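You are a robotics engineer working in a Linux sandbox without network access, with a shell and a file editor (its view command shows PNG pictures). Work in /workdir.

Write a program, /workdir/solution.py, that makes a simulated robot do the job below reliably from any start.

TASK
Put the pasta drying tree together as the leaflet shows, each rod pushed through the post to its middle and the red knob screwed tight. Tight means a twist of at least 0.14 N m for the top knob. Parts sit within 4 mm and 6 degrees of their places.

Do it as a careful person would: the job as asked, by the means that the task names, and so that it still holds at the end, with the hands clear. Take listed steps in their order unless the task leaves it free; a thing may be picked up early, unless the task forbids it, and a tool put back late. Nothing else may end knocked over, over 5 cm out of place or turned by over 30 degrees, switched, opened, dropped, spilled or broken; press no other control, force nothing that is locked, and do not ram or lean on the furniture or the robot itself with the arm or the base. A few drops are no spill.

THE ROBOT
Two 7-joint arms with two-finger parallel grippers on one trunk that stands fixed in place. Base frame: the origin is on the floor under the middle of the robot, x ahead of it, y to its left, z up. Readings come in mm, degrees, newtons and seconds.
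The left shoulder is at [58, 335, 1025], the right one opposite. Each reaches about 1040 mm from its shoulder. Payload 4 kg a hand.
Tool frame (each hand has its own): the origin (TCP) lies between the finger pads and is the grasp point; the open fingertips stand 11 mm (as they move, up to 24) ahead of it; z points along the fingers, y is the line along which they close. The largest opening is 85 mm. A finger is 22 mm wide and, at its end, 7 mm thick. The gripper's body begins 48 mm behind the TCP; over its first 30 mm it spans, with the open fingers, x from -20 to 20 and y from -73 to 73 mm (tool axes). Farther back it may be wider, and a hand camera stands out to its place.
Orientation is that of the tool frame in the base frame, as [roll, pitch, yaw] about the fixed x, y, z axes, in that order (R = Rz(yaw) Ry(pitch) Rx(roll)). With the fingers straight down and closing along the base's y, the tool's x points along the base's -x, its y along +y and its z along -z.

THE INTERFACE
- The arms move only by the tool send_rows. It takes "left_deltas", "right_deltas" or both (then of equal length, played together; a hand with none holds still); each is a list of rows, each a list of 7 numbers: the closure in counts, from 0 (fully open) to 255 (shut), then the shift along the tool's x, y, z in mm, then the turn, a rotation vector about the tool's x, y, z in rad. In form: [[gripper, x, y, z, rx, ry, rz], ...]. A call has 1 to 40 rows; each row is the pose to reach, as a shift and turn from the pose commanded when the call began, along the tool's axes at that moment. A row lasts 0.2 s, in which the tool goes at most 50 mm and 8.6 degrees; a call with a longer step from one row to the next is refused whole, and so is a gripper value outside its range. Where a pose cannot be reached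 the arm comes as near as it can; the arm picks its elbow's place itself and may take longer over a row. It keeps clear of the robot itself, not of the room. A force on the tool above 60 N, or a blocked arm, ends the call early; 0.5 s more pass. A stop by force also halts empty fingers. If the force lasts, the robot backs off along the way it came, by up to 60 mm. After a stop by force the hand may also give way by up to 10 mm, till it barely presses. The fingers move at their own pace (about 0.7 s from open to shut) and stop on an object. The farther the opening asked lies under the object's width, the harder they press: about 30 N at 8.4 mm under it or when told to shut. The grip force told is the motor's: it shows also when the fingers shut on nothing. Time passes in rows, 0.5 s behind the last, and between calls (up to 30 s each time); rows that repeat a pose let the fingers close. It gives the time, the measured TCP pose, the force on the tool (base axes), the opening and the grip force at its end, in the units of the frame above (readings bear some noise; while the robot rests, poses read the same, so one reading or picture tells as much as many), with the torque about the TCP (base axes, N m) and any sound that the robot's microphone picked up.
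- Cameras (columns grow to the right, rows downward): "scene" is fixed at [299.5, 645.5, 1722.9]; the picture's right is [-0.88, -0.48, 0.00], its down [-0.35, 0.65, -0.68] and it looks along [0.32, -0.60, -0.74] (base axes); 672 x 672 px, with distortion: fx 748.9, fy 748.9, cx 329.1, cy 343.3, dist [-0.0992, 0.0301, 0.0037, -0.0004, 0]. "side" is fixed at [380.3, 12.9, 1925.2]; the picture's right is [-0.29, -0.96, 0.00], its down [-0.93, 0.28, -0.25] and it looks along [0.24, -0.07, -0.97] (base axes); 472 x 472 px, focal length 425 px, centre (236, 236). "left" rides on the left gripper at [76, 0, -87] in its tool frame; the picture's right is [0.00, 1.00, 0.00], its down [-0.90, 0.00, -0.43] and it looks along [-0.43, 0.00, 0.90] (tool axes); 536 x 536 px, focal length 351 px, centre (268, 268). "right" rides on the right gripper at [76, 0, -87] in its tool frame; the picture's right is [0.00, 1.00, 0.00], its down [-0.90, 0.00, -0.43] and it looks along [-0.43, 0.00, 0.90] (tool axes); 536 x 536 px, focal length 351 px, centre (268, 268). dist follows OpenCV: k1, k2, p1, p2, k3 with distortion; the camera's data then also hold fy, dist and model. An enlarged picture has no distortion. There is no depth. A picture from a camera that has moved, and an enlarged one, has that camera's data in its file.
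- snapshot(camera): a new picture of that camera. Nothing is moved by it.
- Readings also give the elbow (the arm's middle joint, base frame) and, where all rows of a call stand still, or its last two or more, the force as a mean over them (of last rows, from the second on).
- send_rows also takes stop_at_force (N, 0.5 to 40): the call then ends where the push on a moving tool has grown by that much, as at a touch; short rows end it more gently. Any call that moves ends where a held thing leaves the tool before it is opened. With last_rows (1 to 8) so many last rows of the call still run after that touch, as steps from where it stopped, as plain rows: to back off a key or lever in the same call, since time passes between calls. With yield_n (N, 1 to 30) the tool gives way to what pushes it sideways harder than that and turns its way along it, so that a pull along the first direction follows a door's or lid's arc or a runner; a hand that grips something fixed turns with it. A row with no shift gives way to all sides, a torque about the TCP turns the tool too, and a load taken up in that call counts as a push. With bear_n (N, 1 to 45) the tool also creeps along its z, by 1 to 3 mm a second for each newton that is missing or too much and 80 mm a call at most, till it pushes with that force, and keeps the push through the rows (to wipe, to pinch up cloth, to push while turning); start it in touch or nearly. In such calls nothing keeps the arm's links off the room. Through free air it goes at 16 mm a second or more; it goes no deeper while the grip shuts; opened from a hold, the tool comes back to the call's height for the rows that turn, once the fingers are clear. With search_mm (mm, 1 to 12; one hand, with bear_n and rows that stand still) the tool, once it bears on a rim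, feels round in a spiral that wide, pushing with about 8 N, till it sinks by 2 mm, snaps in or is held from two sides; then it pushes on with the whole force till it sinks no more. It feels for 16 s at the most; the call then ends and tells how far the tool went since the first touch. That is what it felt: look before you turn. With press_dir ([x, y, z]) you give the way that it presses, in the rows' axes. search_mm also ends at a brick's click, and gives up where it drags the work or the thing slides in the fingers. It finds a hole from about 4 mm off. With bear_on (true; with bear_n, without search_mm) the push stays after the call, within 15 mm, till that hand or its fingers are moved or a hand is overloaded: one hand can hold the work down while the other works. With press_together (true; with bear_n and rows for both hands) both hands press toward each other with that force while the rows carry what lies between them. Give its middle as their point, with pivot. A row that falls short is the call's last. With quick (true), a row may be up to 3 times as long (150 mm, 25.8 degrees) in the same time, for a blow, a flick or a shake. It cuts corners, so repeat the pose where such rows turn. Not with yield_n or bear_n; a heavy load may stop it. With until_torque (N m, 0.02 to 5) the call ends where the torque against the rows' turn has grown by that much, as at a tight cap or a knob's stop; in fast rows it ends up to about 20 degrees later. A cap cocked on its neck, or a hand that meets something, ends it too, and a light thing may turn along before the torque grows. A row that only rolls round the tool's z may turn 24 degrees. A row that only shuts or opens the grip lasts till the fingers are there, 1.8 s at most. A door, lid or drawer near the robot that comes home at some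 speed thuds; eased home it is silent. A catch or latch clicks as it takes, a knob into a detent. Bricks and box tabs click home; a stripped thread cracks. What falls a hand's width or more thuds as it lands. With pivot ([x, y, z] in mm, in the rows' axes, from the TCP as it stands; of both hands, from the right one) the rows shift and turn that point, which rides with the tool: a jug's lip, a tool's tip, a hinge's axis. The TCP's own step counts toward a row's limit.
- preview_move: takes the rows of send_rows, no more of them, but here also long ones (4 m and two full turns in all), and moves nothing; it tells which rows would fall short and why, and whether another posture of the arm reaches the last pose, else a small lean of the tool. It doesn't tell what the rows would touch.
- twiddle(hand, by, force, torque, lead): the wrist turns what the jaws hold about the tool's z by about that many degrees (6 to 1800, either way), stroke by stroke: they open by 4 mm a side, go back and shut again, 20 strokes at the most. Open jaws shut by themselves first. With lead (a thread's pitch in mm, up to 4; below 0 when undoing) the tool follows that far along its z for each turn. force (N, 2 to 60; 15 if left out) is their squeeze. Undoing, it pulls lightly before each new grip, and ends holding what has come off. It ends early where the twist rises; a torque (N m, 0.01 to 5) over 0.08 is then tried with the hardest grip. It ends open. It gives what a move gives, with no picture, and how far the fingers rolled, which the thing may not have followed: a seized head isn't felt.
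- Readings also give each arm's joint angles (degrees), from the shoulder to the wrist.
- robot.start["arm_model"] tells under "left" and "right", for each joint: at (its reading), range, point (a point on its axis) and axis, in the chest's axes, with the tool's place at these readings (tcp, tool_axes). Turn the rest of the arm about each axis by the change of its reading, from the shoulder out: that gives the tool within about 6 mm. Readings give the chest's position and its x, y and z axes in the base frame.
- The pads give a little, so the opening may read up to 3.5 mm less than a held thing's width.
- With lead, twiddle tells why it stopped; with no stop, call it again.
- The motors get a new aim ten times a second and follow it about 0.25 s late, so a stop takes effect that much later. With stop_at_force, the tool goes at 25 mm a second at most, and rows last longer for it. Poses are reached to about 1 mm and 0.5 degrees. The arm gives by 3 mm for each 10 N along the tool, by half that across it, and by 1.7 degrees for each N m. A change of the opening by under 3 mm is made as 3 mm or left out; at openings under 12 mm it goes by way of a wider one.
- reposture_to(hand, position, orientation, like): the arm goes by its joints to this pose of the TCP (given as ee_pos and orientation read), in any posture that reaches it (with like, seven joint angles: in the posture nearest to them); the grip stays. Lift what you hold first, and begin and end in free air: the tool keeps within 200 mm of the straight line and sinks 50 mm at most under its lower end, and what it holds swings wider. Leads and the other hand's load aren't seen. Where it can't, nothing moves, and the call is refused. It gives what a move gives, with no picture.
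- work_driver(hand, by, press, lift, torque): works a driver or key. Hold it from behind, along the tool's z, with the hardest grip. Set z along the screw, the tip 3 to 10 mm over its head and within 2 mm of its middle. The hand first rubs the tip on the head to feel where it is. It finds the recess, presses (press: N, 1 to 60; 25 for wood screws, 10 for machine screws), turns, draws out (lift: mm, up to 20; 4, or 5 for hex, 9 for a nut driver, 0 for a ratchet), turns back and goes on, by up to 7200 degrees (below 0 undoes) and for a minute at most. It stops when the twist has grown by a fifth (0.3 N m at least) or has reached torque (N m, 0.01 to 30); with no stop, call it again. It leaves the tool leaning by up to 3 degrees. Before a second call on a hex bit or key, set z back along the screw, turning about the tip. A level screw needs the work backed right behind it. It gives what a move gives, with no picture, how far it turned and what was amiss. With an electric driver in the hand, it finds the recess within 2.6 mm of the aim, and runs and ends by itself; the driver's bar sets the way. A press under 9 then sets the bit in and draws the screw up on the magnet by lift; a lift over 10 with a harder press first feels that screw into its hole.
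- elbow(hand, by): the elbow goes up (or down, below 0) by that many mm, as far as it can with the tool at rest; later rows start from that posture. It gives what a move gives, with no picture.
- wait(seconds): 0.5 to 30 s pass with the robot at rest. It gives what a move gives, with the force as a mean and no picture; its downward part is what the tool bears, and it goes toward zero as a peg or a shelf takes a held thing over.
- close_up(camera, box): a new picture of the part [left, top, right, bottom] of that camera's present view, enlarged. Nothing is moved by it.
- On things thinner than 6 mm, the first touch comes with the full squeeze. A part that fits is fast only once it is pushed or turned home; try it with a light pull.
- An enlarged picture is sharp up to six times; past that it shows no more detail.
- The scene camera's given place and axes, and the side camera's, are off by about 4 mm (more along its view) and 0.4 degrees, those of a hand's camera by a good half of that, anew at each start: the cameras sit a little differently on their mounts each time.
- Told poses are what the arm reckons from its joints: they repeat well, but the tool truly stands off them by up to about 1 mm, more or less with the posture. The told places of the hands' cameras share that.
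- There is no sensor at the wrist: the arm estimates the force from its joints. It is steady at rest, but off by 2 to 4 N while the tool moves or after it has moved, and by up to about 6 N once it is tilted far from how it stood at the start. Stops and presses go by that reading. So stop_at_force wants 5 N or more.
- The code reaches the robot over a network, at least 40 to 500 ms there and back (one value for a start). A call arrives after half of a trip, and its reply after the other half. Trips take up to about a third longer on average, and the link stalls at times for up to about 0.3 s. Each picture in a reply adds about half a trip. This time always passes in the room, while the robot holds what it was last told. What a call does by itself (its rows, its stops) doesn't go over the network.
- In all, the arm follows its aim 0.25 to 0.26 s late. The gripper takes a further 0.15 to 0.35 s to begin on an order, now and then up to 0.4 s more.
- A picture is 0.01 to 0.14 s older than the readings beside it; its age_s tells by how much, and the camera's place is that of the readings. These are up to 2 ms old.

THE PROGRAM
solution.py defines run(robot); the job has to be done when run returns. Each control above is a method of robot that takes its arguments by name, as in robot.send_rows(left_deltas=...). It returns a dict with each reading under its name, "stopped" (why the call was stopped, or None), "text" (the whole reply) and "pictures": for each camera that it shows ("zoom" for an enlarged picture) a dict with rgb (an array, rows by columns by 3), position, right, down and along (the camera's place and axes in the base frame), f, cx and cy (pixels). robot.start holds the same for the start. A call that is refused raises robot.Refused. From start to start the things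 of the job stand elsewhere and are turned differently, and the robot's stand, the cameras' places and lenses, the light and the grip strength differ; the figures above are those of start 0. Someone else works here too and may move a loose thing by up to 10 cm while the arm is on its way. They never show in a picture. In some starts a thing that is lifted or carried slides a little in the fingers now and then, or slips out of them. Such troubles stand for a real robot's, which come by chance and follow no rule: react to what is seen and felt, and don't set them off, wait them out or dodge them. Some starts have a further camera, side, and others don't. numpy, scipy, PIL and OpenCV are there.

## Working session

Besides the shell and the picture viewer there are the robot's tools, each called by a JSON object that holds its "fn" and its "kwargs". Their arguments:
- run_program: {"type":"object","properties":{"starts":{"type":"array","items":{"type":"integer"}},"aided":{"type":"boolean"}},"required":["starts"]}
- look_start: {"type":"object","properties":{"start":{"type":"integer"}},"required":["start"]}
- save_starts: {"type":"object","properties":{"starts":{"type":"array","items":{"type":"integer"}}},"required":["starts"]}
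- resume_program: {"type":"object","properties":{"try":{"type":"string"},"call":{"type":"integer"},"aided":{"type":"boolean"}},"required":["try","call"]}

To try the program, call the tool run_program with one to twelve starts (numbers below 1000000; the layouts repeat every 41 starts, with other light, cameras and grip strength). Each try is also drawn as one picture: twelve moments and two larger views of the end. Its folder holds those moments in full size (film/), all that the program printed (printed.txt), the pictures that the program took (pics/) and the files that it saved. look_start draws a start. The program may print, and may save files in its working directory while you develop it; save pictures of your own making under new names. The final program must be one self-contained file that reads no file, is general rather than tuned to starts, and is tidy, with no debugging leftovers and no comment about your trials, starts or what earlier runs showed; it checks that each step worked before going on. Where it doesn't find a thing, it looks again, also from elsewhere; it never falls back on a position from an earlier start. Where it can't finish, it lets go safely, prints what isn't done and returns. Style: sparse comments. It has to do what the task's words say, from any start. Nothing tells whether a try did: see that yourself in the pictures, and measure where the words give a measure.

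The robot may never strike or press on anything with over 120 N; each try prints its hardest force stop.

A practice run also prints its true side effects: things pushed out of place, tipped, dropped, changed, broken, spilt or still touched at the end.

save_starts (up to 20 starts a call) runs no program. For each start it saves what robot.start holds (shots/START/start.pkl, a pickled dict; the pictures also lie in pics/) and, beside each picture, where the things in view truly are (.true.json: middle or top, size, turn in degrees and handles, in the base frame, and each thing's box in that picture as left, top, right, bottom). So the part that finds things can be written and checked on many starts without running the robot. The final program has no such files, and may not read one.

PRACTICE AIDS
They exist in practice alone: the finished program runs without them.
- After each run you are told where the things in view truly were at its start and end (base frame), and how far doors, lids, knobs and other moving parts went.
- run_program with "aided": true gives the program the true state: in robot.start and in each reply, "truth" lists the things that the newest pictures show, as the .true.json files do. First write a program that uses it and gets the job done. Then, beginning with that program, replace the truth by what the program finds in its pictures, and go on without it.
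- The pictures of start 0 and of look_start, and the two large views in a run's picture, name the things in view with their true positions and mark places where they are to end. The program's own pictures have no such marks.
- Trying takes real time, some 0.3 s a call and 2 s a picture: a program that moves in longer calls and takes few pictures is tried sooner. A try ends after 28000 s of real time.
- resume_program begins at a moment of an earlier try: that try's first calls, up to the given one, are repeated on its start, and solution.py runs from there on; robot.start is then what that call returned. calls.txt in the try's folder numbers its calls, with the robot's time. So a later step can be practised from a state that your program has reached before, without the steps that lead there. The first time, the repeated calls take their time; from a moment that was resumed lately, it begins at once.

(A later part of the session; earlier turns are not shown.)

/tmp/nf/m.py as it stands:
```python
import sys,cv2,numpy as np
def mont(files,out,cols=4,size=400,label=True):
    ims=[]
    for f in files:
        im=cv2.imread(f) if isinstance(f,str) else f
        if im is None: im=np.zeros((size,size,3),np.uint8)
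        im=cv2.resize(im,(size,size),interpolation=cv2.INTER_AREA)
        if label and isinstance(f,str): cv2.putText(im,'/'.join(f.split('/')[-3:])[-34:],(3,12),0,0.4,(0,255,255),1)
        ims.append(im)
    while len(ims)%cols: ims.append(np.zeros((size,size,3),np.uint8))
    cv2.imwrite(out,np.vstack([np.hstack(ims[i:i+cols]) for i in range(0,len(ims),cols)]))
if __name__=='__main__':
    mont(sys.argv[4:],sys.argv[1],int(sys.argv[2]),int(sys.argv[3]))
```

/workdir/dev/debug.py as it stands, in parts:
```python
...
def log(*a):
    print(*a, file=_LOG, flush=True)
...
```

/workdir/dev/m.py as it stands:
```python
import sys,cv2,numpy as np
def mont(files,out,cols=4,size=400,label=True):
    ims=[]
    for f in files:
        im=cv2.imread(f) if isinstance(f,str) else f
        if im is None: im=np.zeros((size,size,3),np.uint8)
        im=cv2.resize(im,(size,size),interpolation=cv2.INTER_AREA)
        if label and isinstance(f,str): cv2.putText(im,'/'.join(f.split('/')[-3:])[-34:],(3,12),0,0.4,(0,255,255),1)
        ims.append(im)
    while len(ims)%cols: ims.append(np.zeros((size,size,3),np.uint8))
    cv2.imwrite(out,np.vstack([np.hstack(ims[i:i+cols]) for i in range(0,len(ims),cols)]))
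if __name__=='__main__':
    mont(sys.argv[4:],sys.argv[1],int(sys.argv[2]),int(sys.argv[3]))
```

{"fn": "run_program", "kwargs": {"starts": [43,47,48,46], "aided": true}}

```text
start 43: the program ran to its end; ended at 937 s after 481 calls; force stops 0; side effects: none; picture: runs/028_start43/film.png
truly, at the start (base frame, mm): marble foot middle [731.0, -10.0, 755.0], turned -32.0 degrees; drilled post middle [731.0, 200.0, 766.0], turned -88.0 degrees; drying rod middle [723.0, 403.0, 769.0], turned -88.0 degrees; drying rod middle [725.0, 358.0, 769.0], turned -88.0 degrees; drying rod middle [726.0, 313.0, 769.0], turned -88.0 degrees; drying rod middle [728.0, 268.0, 769.0], turned -88.0 degrees; drying rod middle [721.0, -399.0, 769.0], turned -91.0 degrees; drying rod middle [722.0, -354.0, 769.0], turned -91.0 degrees; drying rod middle [723.0, -309.0, 769.0], turned -91.0 degrees; drying rod middle [724.0, -264.0, 769.0], turned -91.0 degrees; top knob middle [653.0, -185.0, 770.0], turned -94.0 degrees; rod board middle [724.0, -294.0, 755.0], turned -91.0 degrees; post board middle [727.0, 298.0, 755.0], turned -88.0 degrees
truly, at the end (base frame, mm): marble foot middle [731.0, -10.0, 755.0], turned -32.0 degrees; drilled post middle [731.0, -10.0, 877.0], turned -123.0 degrees; drying rod middle [731.0, -10.0, 970.0], turned -124.0 degrees; drying rod middle [730.0, -9.0, 930.0], turned -124.0 degrees; drying rod middle [730.0, -9.0, 890.0], turned -124.0 degrees; drying rod middle [730.0, -9.0, 850.0], turned -125.0 degrees; drying rod middle [730.0, -11.0, 950.0], turned -32.0 degrees; drying rod middle [730.0, -11.0, 910.0], turned -32.0 degrees; drying rod middle [731.0, -9.0, 870.0], turned -33.0 degrees; drying rod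 middle [730.0, -11.0, 830.0], turned -34.0 degrees; top knob middle [731.0, -10.0, 1016.0], turned -94.0 degrees
The tree is put together.
time 936.6 calls 481 cpu 37 MB 317

start 47: the program ran to its end; ended at 1022 s after 593 calls; force stops 0; side effects: none; picture: runs/028_start47/film.png
truly, at the start (base frame, mm): marble foot middle [693.0, -59.0, 755.0], turned 31.0 degrees; drilled post middle [739.0, 125.0, 766.0], turned -93.0 degrees; drying rod middle [747.0, 328.0, 769.0], turned -93.0 degrees; drying rod middle [745.0, 283.0, 769.0], turned -93.0 degrees; drying rod middle [743.0, 238.0, 769.0], turned -93.0 degrees; drying rod middle [741.0, 193.0, 769.0], turned -93.0 degrees; drying rod middle [716.0, -446.0, 769.0], turned -95.0 degrees; drying rod middle [719.0, -401.0, 769.0], turned -95.0 degrees; drying rod middle [723.0, -356.0, 769.0], turned -95.0 degrees; drying rod middle [726.0, -311.0, 769.0], turned -95.0 degrees; top knob middle [645.0, -230.0, 770.0], turned -134.0 degrees; rod board middle [724.0, -341.0, 755.0], turned -95.0 degrees
truly, at the end (base frame, mm): marble foot middle [693.0, -59.0, 755.0], turned 31.0 degrees; drilled post middle [693.0, -59.0, 877.0], turned -150.0 degrees; drying rod middle [693.0, -59.0, 970.0], turned -151.0 degrees; drying rod middle [693.0, -58.0, 930.0], turned -151.0 degrees; drying rod middle [693.0, -59.0, 890.0], turned -151.0 degrees; drying rod middle [693.0, -58.0, 850.0], turned -151.0 degrees; drying rod middle [694.0, -58.0, 950.0], turned -59.0 degrees; drying rod middle [693.0, -59.0, 910.0], turned -59.0 degrees; drying rod middle [693.0, -59.0, 870.0], turned -60.0 degrees; drying rod middle [693.0, -59.0, 830.0], turned -60.0 degrees; top knob middle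 [693.0, -59.0, 1016.0], turned -135.0 degrees; rod board middle [724.0, -341.0, 755.0], turned -95.0 degrees
fit rod 8: the rod isn't where it was
The tree is put together.
time 1022.2 calls 593 cpu 51 MB 310

start 48: the program ran to its end; ended at 1306 s after 675 calls; force stops 0; side effects: none; picture: runs/028_start48/film.png
truly, at the start (base frame, mm): marble foot middle [719.0, 58.0, 755.0], turned -34.0 degrees; drilled post middle [688.0, 245.0, 766.0], turned -88.0 degrees; drying rod middle [680.0, 448.0, 769.0], turned -88.0 degrees; drying rod middle [682.0, 403.0, 769.0], turned -88.0 degrees; drying rod middle [683.0, 358.0, 769.0], turned -88.0 degrees; drying rod middle [685.0, 313.0, 769.0], turned -88.0 degrees; drying rod middle [698.0, -354.0, 769.0], turned -82.0 degrees; drying rod middle [691.0, -310.0, 769.0], turned -82.0 degrees; drying rod middle [685.0, -265.0, 769.0], turned -82.0 degrees; drying rod middle [678.0, -221.0, 769.0], turned -82.0 degrees; top knob middle [772.0, -72.0, 758.0], turned -149.0 degrees; rod board middle [683.0, -250.0, 755.0], turned -82.0 degrees; post board middle [684.0, 343.0, 755.0], turned -88.0 degrees
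truly, at the end (base frame, mm): marble foot middle [719.0, 58.0, 755.0], turned -35.0 degrees; drilled post middle [719.0, 58.0, 877.0], turned -126.0 degrees; drying rod middle [719.0, 58.0, 970.0], turned -125.0 degrees; drying rod middle [719.0, 58.0, 930.0], turned -126.0 degrees; drying rod middle [717.0, 59.0, 890.0], turned -126.0 degrees; drying rod middle [718.0, 59.0, 850.0], turned -126.0 degrees; drying rod middle [718.0, 57.0, 870.0], turned -36.0 degrees; drying rod middle [719.0, 59.0, 950.0], turned -37.0 degrees; drying rod middle [717.0, 56.0, 910.0], turned -36.0 degrees; drying rod middle [718.0, 57.0, 830.0], turned -36.0 degrees; top knob middle [719.0, 58.0, 1016.0], turned -106.0 degrees; post board middle [684.0, 343.0, 755.0], turned -88.0 degrees
get the knob ready: the left hand finds no way
The tree is put together.
time 1305.3 calls 675 cpu 83 MB 322

start 46: the program ran to its end; ended at 972 s after 540 calls; force stops 0; side effects: none; picture: runs/028_start46/film.png
truly, at the start (base frame, mm): marble foot middle [689.0, -41.0, 755.0], turned -162.0 degrees; drilled post middle [707.0, 143.0, 766.0], turned -91.0 degrees; drying rod middle [708.0, 346.0, 769.0], turned -91.0 degrees; drying rod middle [708.0, 301.0, 769.0], turned -91.0 degrees; drying rod middle [707.0, 256.0, 769.0], turned -91.0 degrees; drying rod middle [707.0, 211.0, 769.0], turned -91.0 degrees; drying rod middle [691.0, -431.0, 769.0], turned -89.0 degrees; drying rod middle [691.0, -386.0, 769.0], turned -89.0 degrees; drying rod middle [690.0, -341.0, 769.0], turned -89.0 degrees; drying rod middle [689.0, -296.0, 769.0], turned -89.0 degrees; top knob middle [608.0, -240.0, 770.0], turned -53.0 degrees; post board middle [707.0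, 241.0, 755.0], turned -91.0 degrees; rod board middle [690.0, -326.0, 755.0], turned -89.0 degrees
truly, at the end (base frame, mm): marble foot middle [690.0, -41.0, 755.0], turned -162.0 degrees; drilled post middle [690.0, -41.0, 877.0], turned -163.0 degrees; drying rod middle [690.0, -41.0, 970.0], turned -164.0 degrees; drying rod middle [689.0, -39.0, 930.0], turned -164.0 degrees; drying rod middle [689.0, -39.0, 890.0], turned -164.0 degrees; drying rod middle [690.0, -41.0, 850.0], turned -163.0 degrees; drying rod middle [689.0, -41.0, 830.0], turned -73.0 degrees; drying rod middle [690.0, -41.0, 950.0], turned -73.0 degrees; drying rod middle [688.0, -42.0, 870.0], turned -72.0 degrees; drying rod middle [689.0, -41.0, 910.0], turned -72.0 degrees; top knob middle [690.0, -41.0, 1016.0], turned -58.0 degrees; rod board middle [690.0, -326.0, 755.0], turned -89.0 degrees
The tree is put together.
time 972.3 calls 540 cpu 42 MB 304
```

```bash
cd /workdir; cat > dev/sum.sh <<'E'
#!/bin/bash
for d in "$@"; do echo == $d gauges $(awk '/^gauge/{n++} /^(thread_rod|stand_post|place_knob)/{printf "%d ", n; n=0}' $d/log.txt) shifts $(grep ^shift_rod $d/log.txt | awk '{printf "%s ", $NF}') refused $(grep -c REFUSED $d/log.txt) footturn $(grep -c 'foot_turned.*True' $d/log.txt) blind $(grep -c 'foot_turned.*\[\[[0-5]\?[0-9]\]\]' $d/log.txt)
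grep -E '^!!|^lay_out' $d/log.txt | cut -c1-150
awk '/^gauge/{l=$0} /^place_knob/{print l}' $d/log.txt | cut -c1-170
grep ^foot_turned $d/log.txt | tail -9 | awk '{for(i=1;i<=NF;i++) if($i=="Mz") printf "%s ", $(i+1)}'; grep ^knob_gap $d/log.txt | tail -3 | sed 's/.*\]\] \(.....\).*1016.0\], \([^)]*\)).*/\1@\2/' | cut -c1-20| tr '\n' ' '; echo
done
E
chmod +x dev/sum.sh; dev/sum.sh runs/028*; sed -n '/^prepare/,/^stand_post/p' runs/028_start48/log.txt | grep -v "^watch" | cut -c1-190 | head -50
```

```text
== runs/028_start43 gauges 2 1 1 1 1 1 1 1 2 2 shifts refused 0 footturn 0 blind 0
gauge call 312 t=591.1 cpu 0.3 [[83, 78], [96, 100]] base [ 0.7  0.8 -0.2] held [ 1.3 -0.2 -0.1] grip [ 0.6 -0.1  0.  -0.3 -0.3  0.1] basetilt 0.3
0.29 0.35 0.45 0.4 0.44 0.41 0.76 0.48 0.6 knob_gap call 420 t= 0.163@-32.0 0.065@-94.0 
== runs/028_start46 gauges 3 1 1 1 2 1 1 2 1 2 shifts 0 refused 0 footturn 0 blind 0
gauge call 340 t=599.3 cpu 0.3 [[81, 77], [95, 100]] base [-0.2  0.7  0.1] held [0.1 0.  0.8] grip [-0.   0.1 -0.3  1.1  1.  -0.1] basetilt 0.5
-0.26 -0.11 -0.22 0.02 0.15 0.51 0.46 -0.02 0.73 knob_gap call 456 t= 0.188@7.0 0.159@-58.0 
== runs/028_start47 gauges 3 1 1 1 1 1 1 1 1 2 shifts refused 0 footturn 0 blind 0
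!! grasp call 284 t=520.8: the rod isn't where it was
!! thread_rod call 284 t=520.8: the rod isn't where it was
!! measure_rods call 303 t=550.0: rod 8 isn't to be seen in the post
gauge call 347 t=627.3 cpu 0.3 [[79, 72], [98, 94]] base [-1.5  1.3 -0.4] held [-0.6 -0.3 -0.3] grip [-0.8 -0.5 -0.7 -0.3  0.1  0. ] basetilt 0.1
0.11 0.27 0.36 0.0 0.19 0.34 0.38 0.46 0.31 -0.22@-25.0 -0.84@-124.0 -0.76@-135.0 
== runs/028_start48 gauges 2 1 1 1 1 1 1 1 1 2 shifts 3 6 6 2 5 refused 24 footturn 0 blind 0
!! travel call 95 t=171.0: the left hand finds no way
!! lay_out call 95 t=171.0: the left hand finds no way
!! plan_for call 95 t=171.0: the left hand finds no way
lay_out call 174 t=349.9 cpu 19.3 
gauge call 464 t=868.8 cpu 0.3 [[76, 100], [93, 99]] base [-0.4  1.8 -0.5] held [ 0.6  1.2 -0.1] grip [ 0.5  0.4  0.2 -1.2 -1.7 -0.1] basetilt 0.1
-0.17 0.07 -0.01 0.28 0.25 0.48 0.49 0.77 0.69 knob_gap call 580 t= 0.229@-39.0 0.000@-106.0 
prepare call 65 t=142.8 cpu 22.5 
  swing left False call 65 cpu 0.1
  glide left False call 65 cpu 0.4
  66 repo r [470.2, -470.2, 1090.3] F [1.3, 1.5, 0.2] M [-0.36, 0.28, -0.13] 85.2 [-34   0   4 108 -34  53  69]  dq 67 dt 9.8 miss 4
  69 repo l [823.0, 273.2, 1172.8] F [-1.4, -0.4, -0.9] M [-0.12, -0.18, 0.13] 52.5 [-47  58 -73  81 -50   8  23]  dq 53 dt 3.6 miss 3
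  70 repo l [708.2, -6.9, 882.6] F [0.7, 0.1, 0.5] M [-0.12, 0.09, 0.02] 52.5 [  -7   65  -68   77 -107  -43  -22]  dq 57 dt 3.8 miss 2
  75 send l [762.3, -60.5, 767.6] F [-0.8, 0.0, 0.3] M [-0.11, -0.08, 0.21] 52.5 [   3   79  -62   60 -104  -38  -17]  
grasp call 76 t=169.7 cpu 0.6 [[87]] [-3.   3.3  1. ] gap 34.8
  glide left False call 77 cpu 0.4
  REFUSED reposture_to it found no way there; nothing moved left [   2.7   77.6  -63.5   59.9 -105.1  -40.1  -16.2] [  4.6  78.8 -59.4  48.8 -52.9  18.5  39.8] [ 817.7 -197.7  993.6]
  REFUSED reposture_to it found no way there; nothing moved left [   2.7   77.6  -63.5   59.9 -105.1  -40.1  -16.2] [  8.6  75.9 -41.1  48.8 -70.8  20.7  46.1] [ 831.  -181.4  934.8]
  REFUSED reposture_to it found no way there; nothing moved left [   2.7   77.6  -63.5   59.9 -105.1  -40.1  -16.2] [  6.   77.8 -59.6  50.4 -53.1  16.3  38.1] [ 800.3 -219.2  997. ]
  REFUSED reposture_to it found no way there; nothing moved left [   2.7   77.6  -63.5   59.9 -105.1  -40.1  -16.2] [ 10.4  74.6 -41.2  50.4 -71.4  18.7  45.1] [ 812.1 -205.1  939.2]
  REFUSED reposture_to it found no way there; nothing moved left [   2.7   77.6  -63.5   59.9 -105.1  -40.1  -16.2] [  2.3  74.  -61.3  66.9 -53.2   4.9  37. ] [ 735.6 -213.4  954.1]
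  REFUSED reposture_to it found no way there; nothing moved left [   2.7   77.6  -63.5   59.9 -105.1  -40.1  -16.2] [  8.3  68.8 -45.8  66.9 -71.5   8.4  49.1] [ 729.1 -213.9  914.2]
  swing left False call 83 cpu 0.5
  glide left False call 83 cpu 0.4
  glide left False call 83 cpu 0.4
  REFUSED reposture_to it found no way there; nothing moved left [   2.7   77.6  -63.5   59.9 -105.1  -40.1  -16.2] [  4.6  78.8 -59.4  48.8 -52.9  18.5  39.8] [ 817.7 -197.7  993.6]
  REFUSED reposture_to it found no way there; nothing moved left [   2.7   77.6  -63.5   59.9 -105.1  -40.1  -16.2] [  8.6  75.9 -41.1  48.8 -70.8  20.7  46.1] [ 831.  -181.4  934.8]
  REFUSED reposture_to it found no way there; nothing moved left [   2.7   77.6  -63.5   59.9 -105.1  -40.1  -16.2] [  6.   77.8 -59.6  50.4 -53.1  16.3  38.1] [ 800.3 -219.2  997. ]
  REFUSED reposture_to it found no way there; nothing moved left [   2.7   77.6  -63.5   59.9 -105.1  -40.1  -16.2] [ 10.4  74.6 -41.2  50.4 -71.4  18.7  45.1] [ 812.1 -205.1  939.2]
  REFUSED reposture_to it found no way there; nothing moved left [   2.7   77.6  -63.5   59.9 -105.1  -40.1  -16.2] [  2.3  74.  -61.3  66.9 -53.2   4.9  37. ] [ 735.6 -213.4  954.1]
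  REFUSED reposture_to it found no way there; nothing moved left [   2.7   77.6  -63.5   59.9 -105.1  -40.1  -16.2] [  8.3  68.8 -45.8  66.9 -71.5   8.4  49.1] [ 729.1 -213.9  914.2]
  swing left False call 89 cpu 0.5
  glide left False call 89 cpu 0.4
  glide left False call 89 cpu 0.4
  REFUSED reposture_to it found no way there; nothing moved left [   2.7   77.6  -63.5   59.9 -105.1  -40.1  -16.2] [  4.6  78.8 -59.4  48.8 -52.9  18.5  39.8] [ 817.7 -197.7  993.6]
  REFUSED reposture_to it found no way there; nothing moved left [   2.7   77.6  -63.5   59.9 -105.1  -40.1  -16.2] [  8.6  75.9 -41.1  48.8 -70.8  20.7  46.1] [ 831.  -181.4  934.8]
  REFUSED reposture_to it found no way there; nothing moved left [   2.7   77.6  -63.5   59.9 -105.1  -40.1  -16.2] [  6.   77.8 -59.6  50.4 -53.1  16.3  38.1] [ 800.3 -219.2  997. ]
  REFUSED reposture_to it found no way there; nothing moved left [   2.7   77.6  -63.5   59.9 -105.1  -40.1  -16.2] [ 10.4  74.6 -41.2  50.4 -71.4  18.7  45.1] [ 812.1 -205.1  939.2]
  REFUSED reposture_to it found no way there; nothing moved left [   2.7   77.6  -63.5   59.9 -105.1  -40.1  -16.2] [  2.3  74.  -61.3  66.9 -53.2   4.9  37. ] [ 735.6 -213.4  954.1]
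  REFUSED reposture_to it found no way there; nothing moved left [   2.7   77.6  -63.5   59.9 -105.1  -40.1  -16.2] [  8.3  68.8 -45.8  66.9 -71.5   8.4  49.1] [ 729.1 -213.9  914.2]
  swing left False call 95 cpu 0.5
  glide left False call 95 cpu 0.4
!! travel call 95 t=171.0: the left hand finds no way
!! lay_out call 95 t=171.0: the left hand finds no way
!! plan_for call 95 t=171.0: the left hand finds no way
  98 send l [762.3, -60.3, 767.4] F [0.1, -0.9, 2.9] M [0.25, 0.08, 0.07] 34.8 [   3   79  -62   60 -104  -38  -17]  
let_go call 100 t=188.1 cpu 0.0 
  103 repo l [805.5, 132.4, 1196.5] F [-1.3, -1.1, 0.5] M [0.2, 0.05, 0.18] 85.2 [-31  49 -76  83 -78 -16 -21]  dq 29 dt 2.5 miss 4
  104 repo l [691.4, 168.7, 1383.1] F [-0.7, -0.5, -0.1] M [-0.04, 0.06, 0.04] 85.2 [-55  36 -90  89 -53   4 -12]  dq 26 dt 2.6 miss 7
  105 repo l [519.9, 302.0, 1124.9] F [-0.2, -1.2, 1.3] M [0.14, 0.04, 0.02] 85.2 [-101    1 -104  101    4   47   -5]  dq 56 dt 3.6 miss 14
  108 repo l [525.5, 497.2, 1069.3] F [-1.6, -0.7, 0.7] M [0.04, -0.18, 0.32] 85.2 [-86  48 -77  87   1  62  72]  dq 77 dt 5.6 miss 2
  111 repo r [495.7, -348.0, 1083.3] F [0.2, 0.6, 0.7] M [-0.22, 0.16, -0.02] 85.2 [-17   1 -10 104  -9  52  19]  dq 50 dt 4.2 miss 12
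  112 repo r [518.9, -203.2, 1124.9] F [2.2, 1.6, 0.1] M [-0.25, 0.21, -0.04] 85.2 [ 18   2  -5  99  16  50 -31]  dq 50 dt 3.5 miss 5
  115 repo r [534.2, -283.3, 984.6] F [0.7, 1.6, 0.8] M [-0.29, 0.19, -0.01] 85.2 [-33  23 -44  99  10  49  16]  dq 51 dt 4.2 miss 2
  116 repo r [524.4, -398.5, 1069.4] F [0.3, 0.6, 0.2] M [-0.15, 0.04, 0.03] 85.2 [-86  44 -85 100   4  49  62]  dq 53 dt 3.3 miss 3
identify call 118 t=219.3 cpu 12.9 True foot [719.1  58.7 770. ] 56 post [682.3 246.1 766. ] standing False loose 8 odd [] fitted 0 knob (array([768.4, -67.1, 758. ]), 90, array([-3.2,  3.5,
  120 repo l [821.0, 272.9, 1171.3] F [-0.8, -0.6, -0.8] M [0.03, -0.14, 0.18] 51.9 [-47  58 -74  81 -48   9  22]  dq 53 dt 3.6 miss 4
```

```bash
cd /workdir && grep -B6 -A3 '^!! grasp' runs/028_start47/log.txt | cut -c1-200; grep -E "^identify|^plan_for|^grasp" runs/028_start47/log.txt | tail -6 | cut -c1-220; f=($(ls runs/028_start47/v*grasp* | tail -3)); g=($(ls runs/028_start47/v*survey* | tail -4)); python3 dev/m.py /tmp/a.png 3 450 ${f[0]} ${f[1]} ${g[0]} ${g[1]} ${g[2]} $(ls runs/028_start46/v*gauge* | tail -1)
```

```text
measure_rods call 277 t=510.3 cpu 0.1 [[89]] [ 0.1 -0.3  0.3 -0.9 -0.3 -0.1 -1.8] [array([-1.1,  0.2, -0. ])]
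thread_rod call 277 t=510.3 cpu 0.9 
plan_for call 277 t=510.3 cpu 0.1 left Hold(height=-45, pitch=-38, sink=12, rise=0) cost -42 at [747.  330.4 769. ] pick -3/52 place -59/52 roll -0
  279 repo l [622.0, 216.3, 1174.8] F [0.9, -0.9, -1.3] M [-0.52, 0.21, -0.11] 27.5 [-54  65 -91  78  -4  54  90]  dq 20 dt 1.8 miss 2
  280 repo l [625.6, 144.0, 926.1] F [1.4, -1.9, -0.4] M [0.12, 0.14, 0.22] 27.5 [-33  48 -52  98 -13  24  61]  dq 39 dt 2.6 miss 2
  281 repo l [608.4, 336.7, 888.8] F [0.5, -1.6, -0.7] M [0.28, -0.07, 0.39] 27.5 [-13  28 -13 120 -26  -6  32]  dq 38 dt 2.6 miss 1
!! grasp call 284 t=520.8: the rod isn't where it was
!! thread_rod call 284 t=520.8: the rod isn't where it was
let_go call 284 t=520.8 cpu 0.0 
  286 repo l [564.4, 165.4, 1125.2] F [0.9, -1.0, 0.1] M [0.24, -0.03, 0.26] 85.2 [ 26   9   0  91  17  52 -33]  dq 64 dt 4.0 miss 1
plan_for call 277 t=510.3 cpu 0.1 left Hold(height=-45, pitch=-38, sink=12, rise=0) cost -42 at [747.  330.4 769. ] pick -3/52 place -59/52 roll -0
identify call 303 t=550.0 cpu 10.4 True foot [693.6 -57.4 769.7] 121 post [693.7 -57.4 870.7] standing True loose 1 odd [] fitted 7 knob (array([ 644.6, -229.9,  772. ]), 0, array([-0.4,  0.1,  0. ]))
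plan_for call 303 t=550.0 cpu 0.1 left Hold(height=-45, pitch=-38, sink=12, rise=0) cost -42 at [747.3 330.9 769. ] pick -3/52 place -59/52 roll -0
grasp call 311 t=570.5 cpu 0.1 [[93]] [-2.5  0.6  0. ] gap 10.0
plan_for call 325 t=593.5 cpu 0.1 right Hold(height=24.0, pitch=55, sink=12.0, rise=0.0) cost -65 at [ 644.6 -229.9  772. ] pick 45/55 place 45/55 roll -0
grasp call 333 t=605.5 cpu 0.2 [[99]] [0.5 0.3 0. ] gap 35.5
```

View /tmp/a.png

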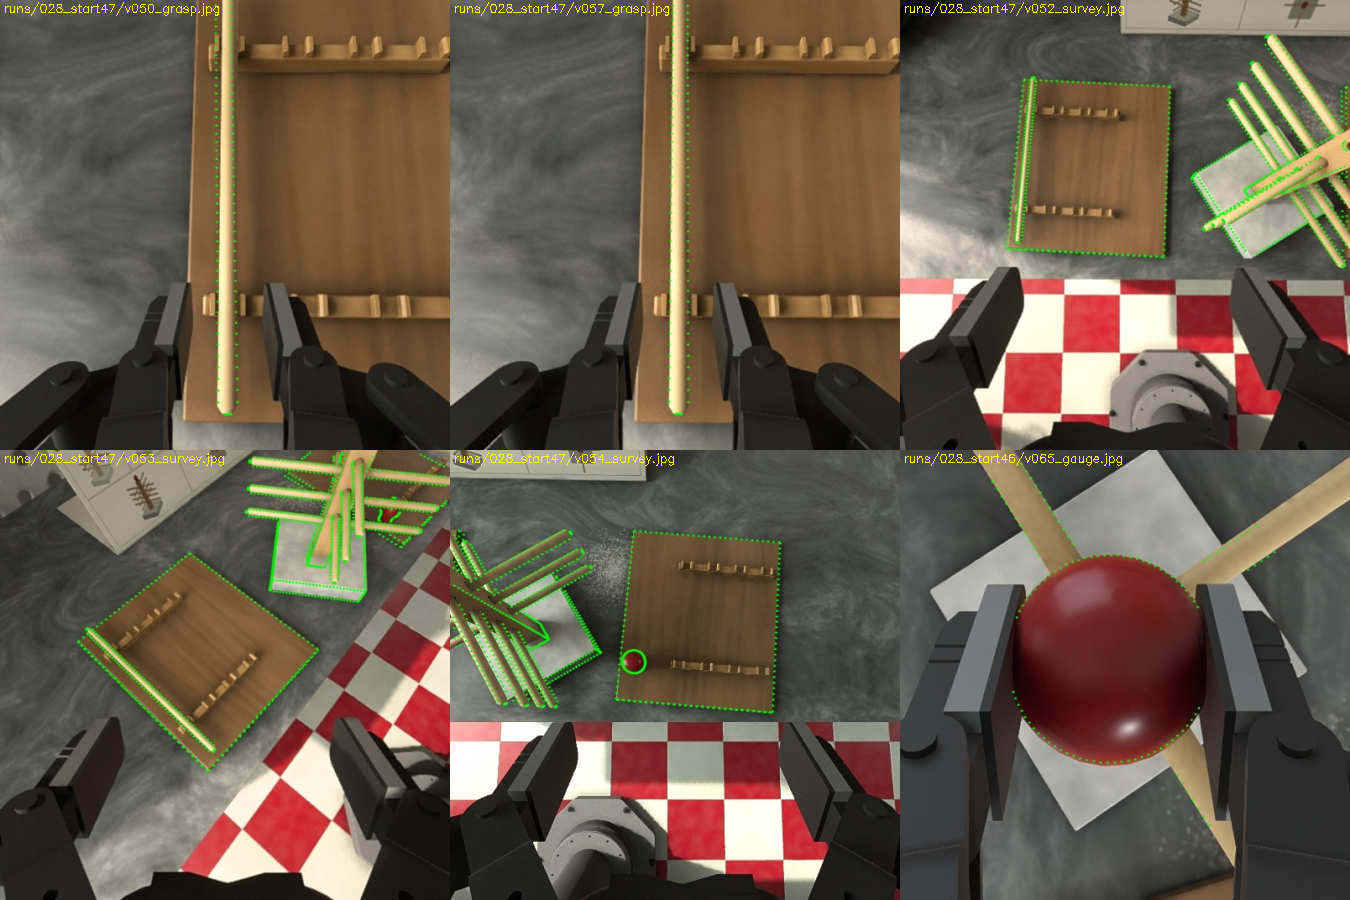

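```bash
cd /workdir && ls && ls src dev && wc -l src/* && cat dev/build.sh && cat dev/sum.sh
```

```text
dev
pics
runs
shots
solution.py
src
start0
dev:
__pycache__
base.py
build.sh
corpus.py
debug.py
ed.py
f1.txt
f3.txt
fake12.txt
k0.py
k1.py
l1.txt
l2.txt
m.py
off.py
old
sum.sh
t1.py
t2.py
t3.py
t_all.py
t_cal.py
t_fake.py
t_foot.py
t_gauge.py
t_hold.py
t_hold2.py
t_knob.py
t_lay.py
t_lay2.py
t_meas.py
t_nw.py
t_nw2.py
t_nw3.py
t_rk.py
t_rod.py
t_slide.py
tab.py
x_tight.py

src:
a_geo.py
b_parts.py
c_arm.py
d_vis.py
e_find.py
f_scene.py
g_job.py
  183 src/a_geo.py
  179 src/b_parts.py
  201 src/c_arm.py
  240 src/d_vis.py
  232 src/e_find.py
  286 src/f_scene.py
  579 src/g_job.py
 1900 total
#!/bin/bash
cd /workdir
python3 - "$@" <<'P'
import glob,sys
s='\n\n'.join(open(f).read() for f in sorted(glob.glob('src/[a-z]_*.py')))
for extra in sys.argv[1:]: s+=open(f'dev/{extra}.py').read()
compile(s,'solution.py','exec'); open('solution.py','w').write(s); print(len(s.split('\n')),'lines')
P
#!/bin/bash
for d in "$@"; do echo == $d gauges $(awk '/^gauge/{n++} /^(thread_rod|stand_post|place_knob)/{printf "%d ", n; n=0}' $d/log.txt) shifts $(grep ^shift_rod $d/log.txt | awk '{printf "%s ", $NF}') refused $(grep -c REFUSED $d/log.txt) footturn $(grep -c 'foot_turned.*True' $d/log.txt) blind $(grep -c 'foot_turned.*\[\[[0-5]\?[0-9]\]\]' $d/log.txt)
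grep -E '^!!|^lay_out' $d/log.txt | cut -c1-150
awk '/^gauge/{l=$0} /^place_knob/{print l}' $d/log.txt | cut -c1-170
grep ^foot_turned $d/log.txt | tail -9 | awk '{for(i=1;i<=NF;i++) if($i=="Mz") printf "%s ", $(i+1)}'; grep ^knob_gap $d/log.txt | tail -3 | sed 's/.*\]\] \(.....\).*1016.0\], \([^)]*\)).*/\1@\2/' | cut -c1-20| tr '\n' ' '; echo
done
```

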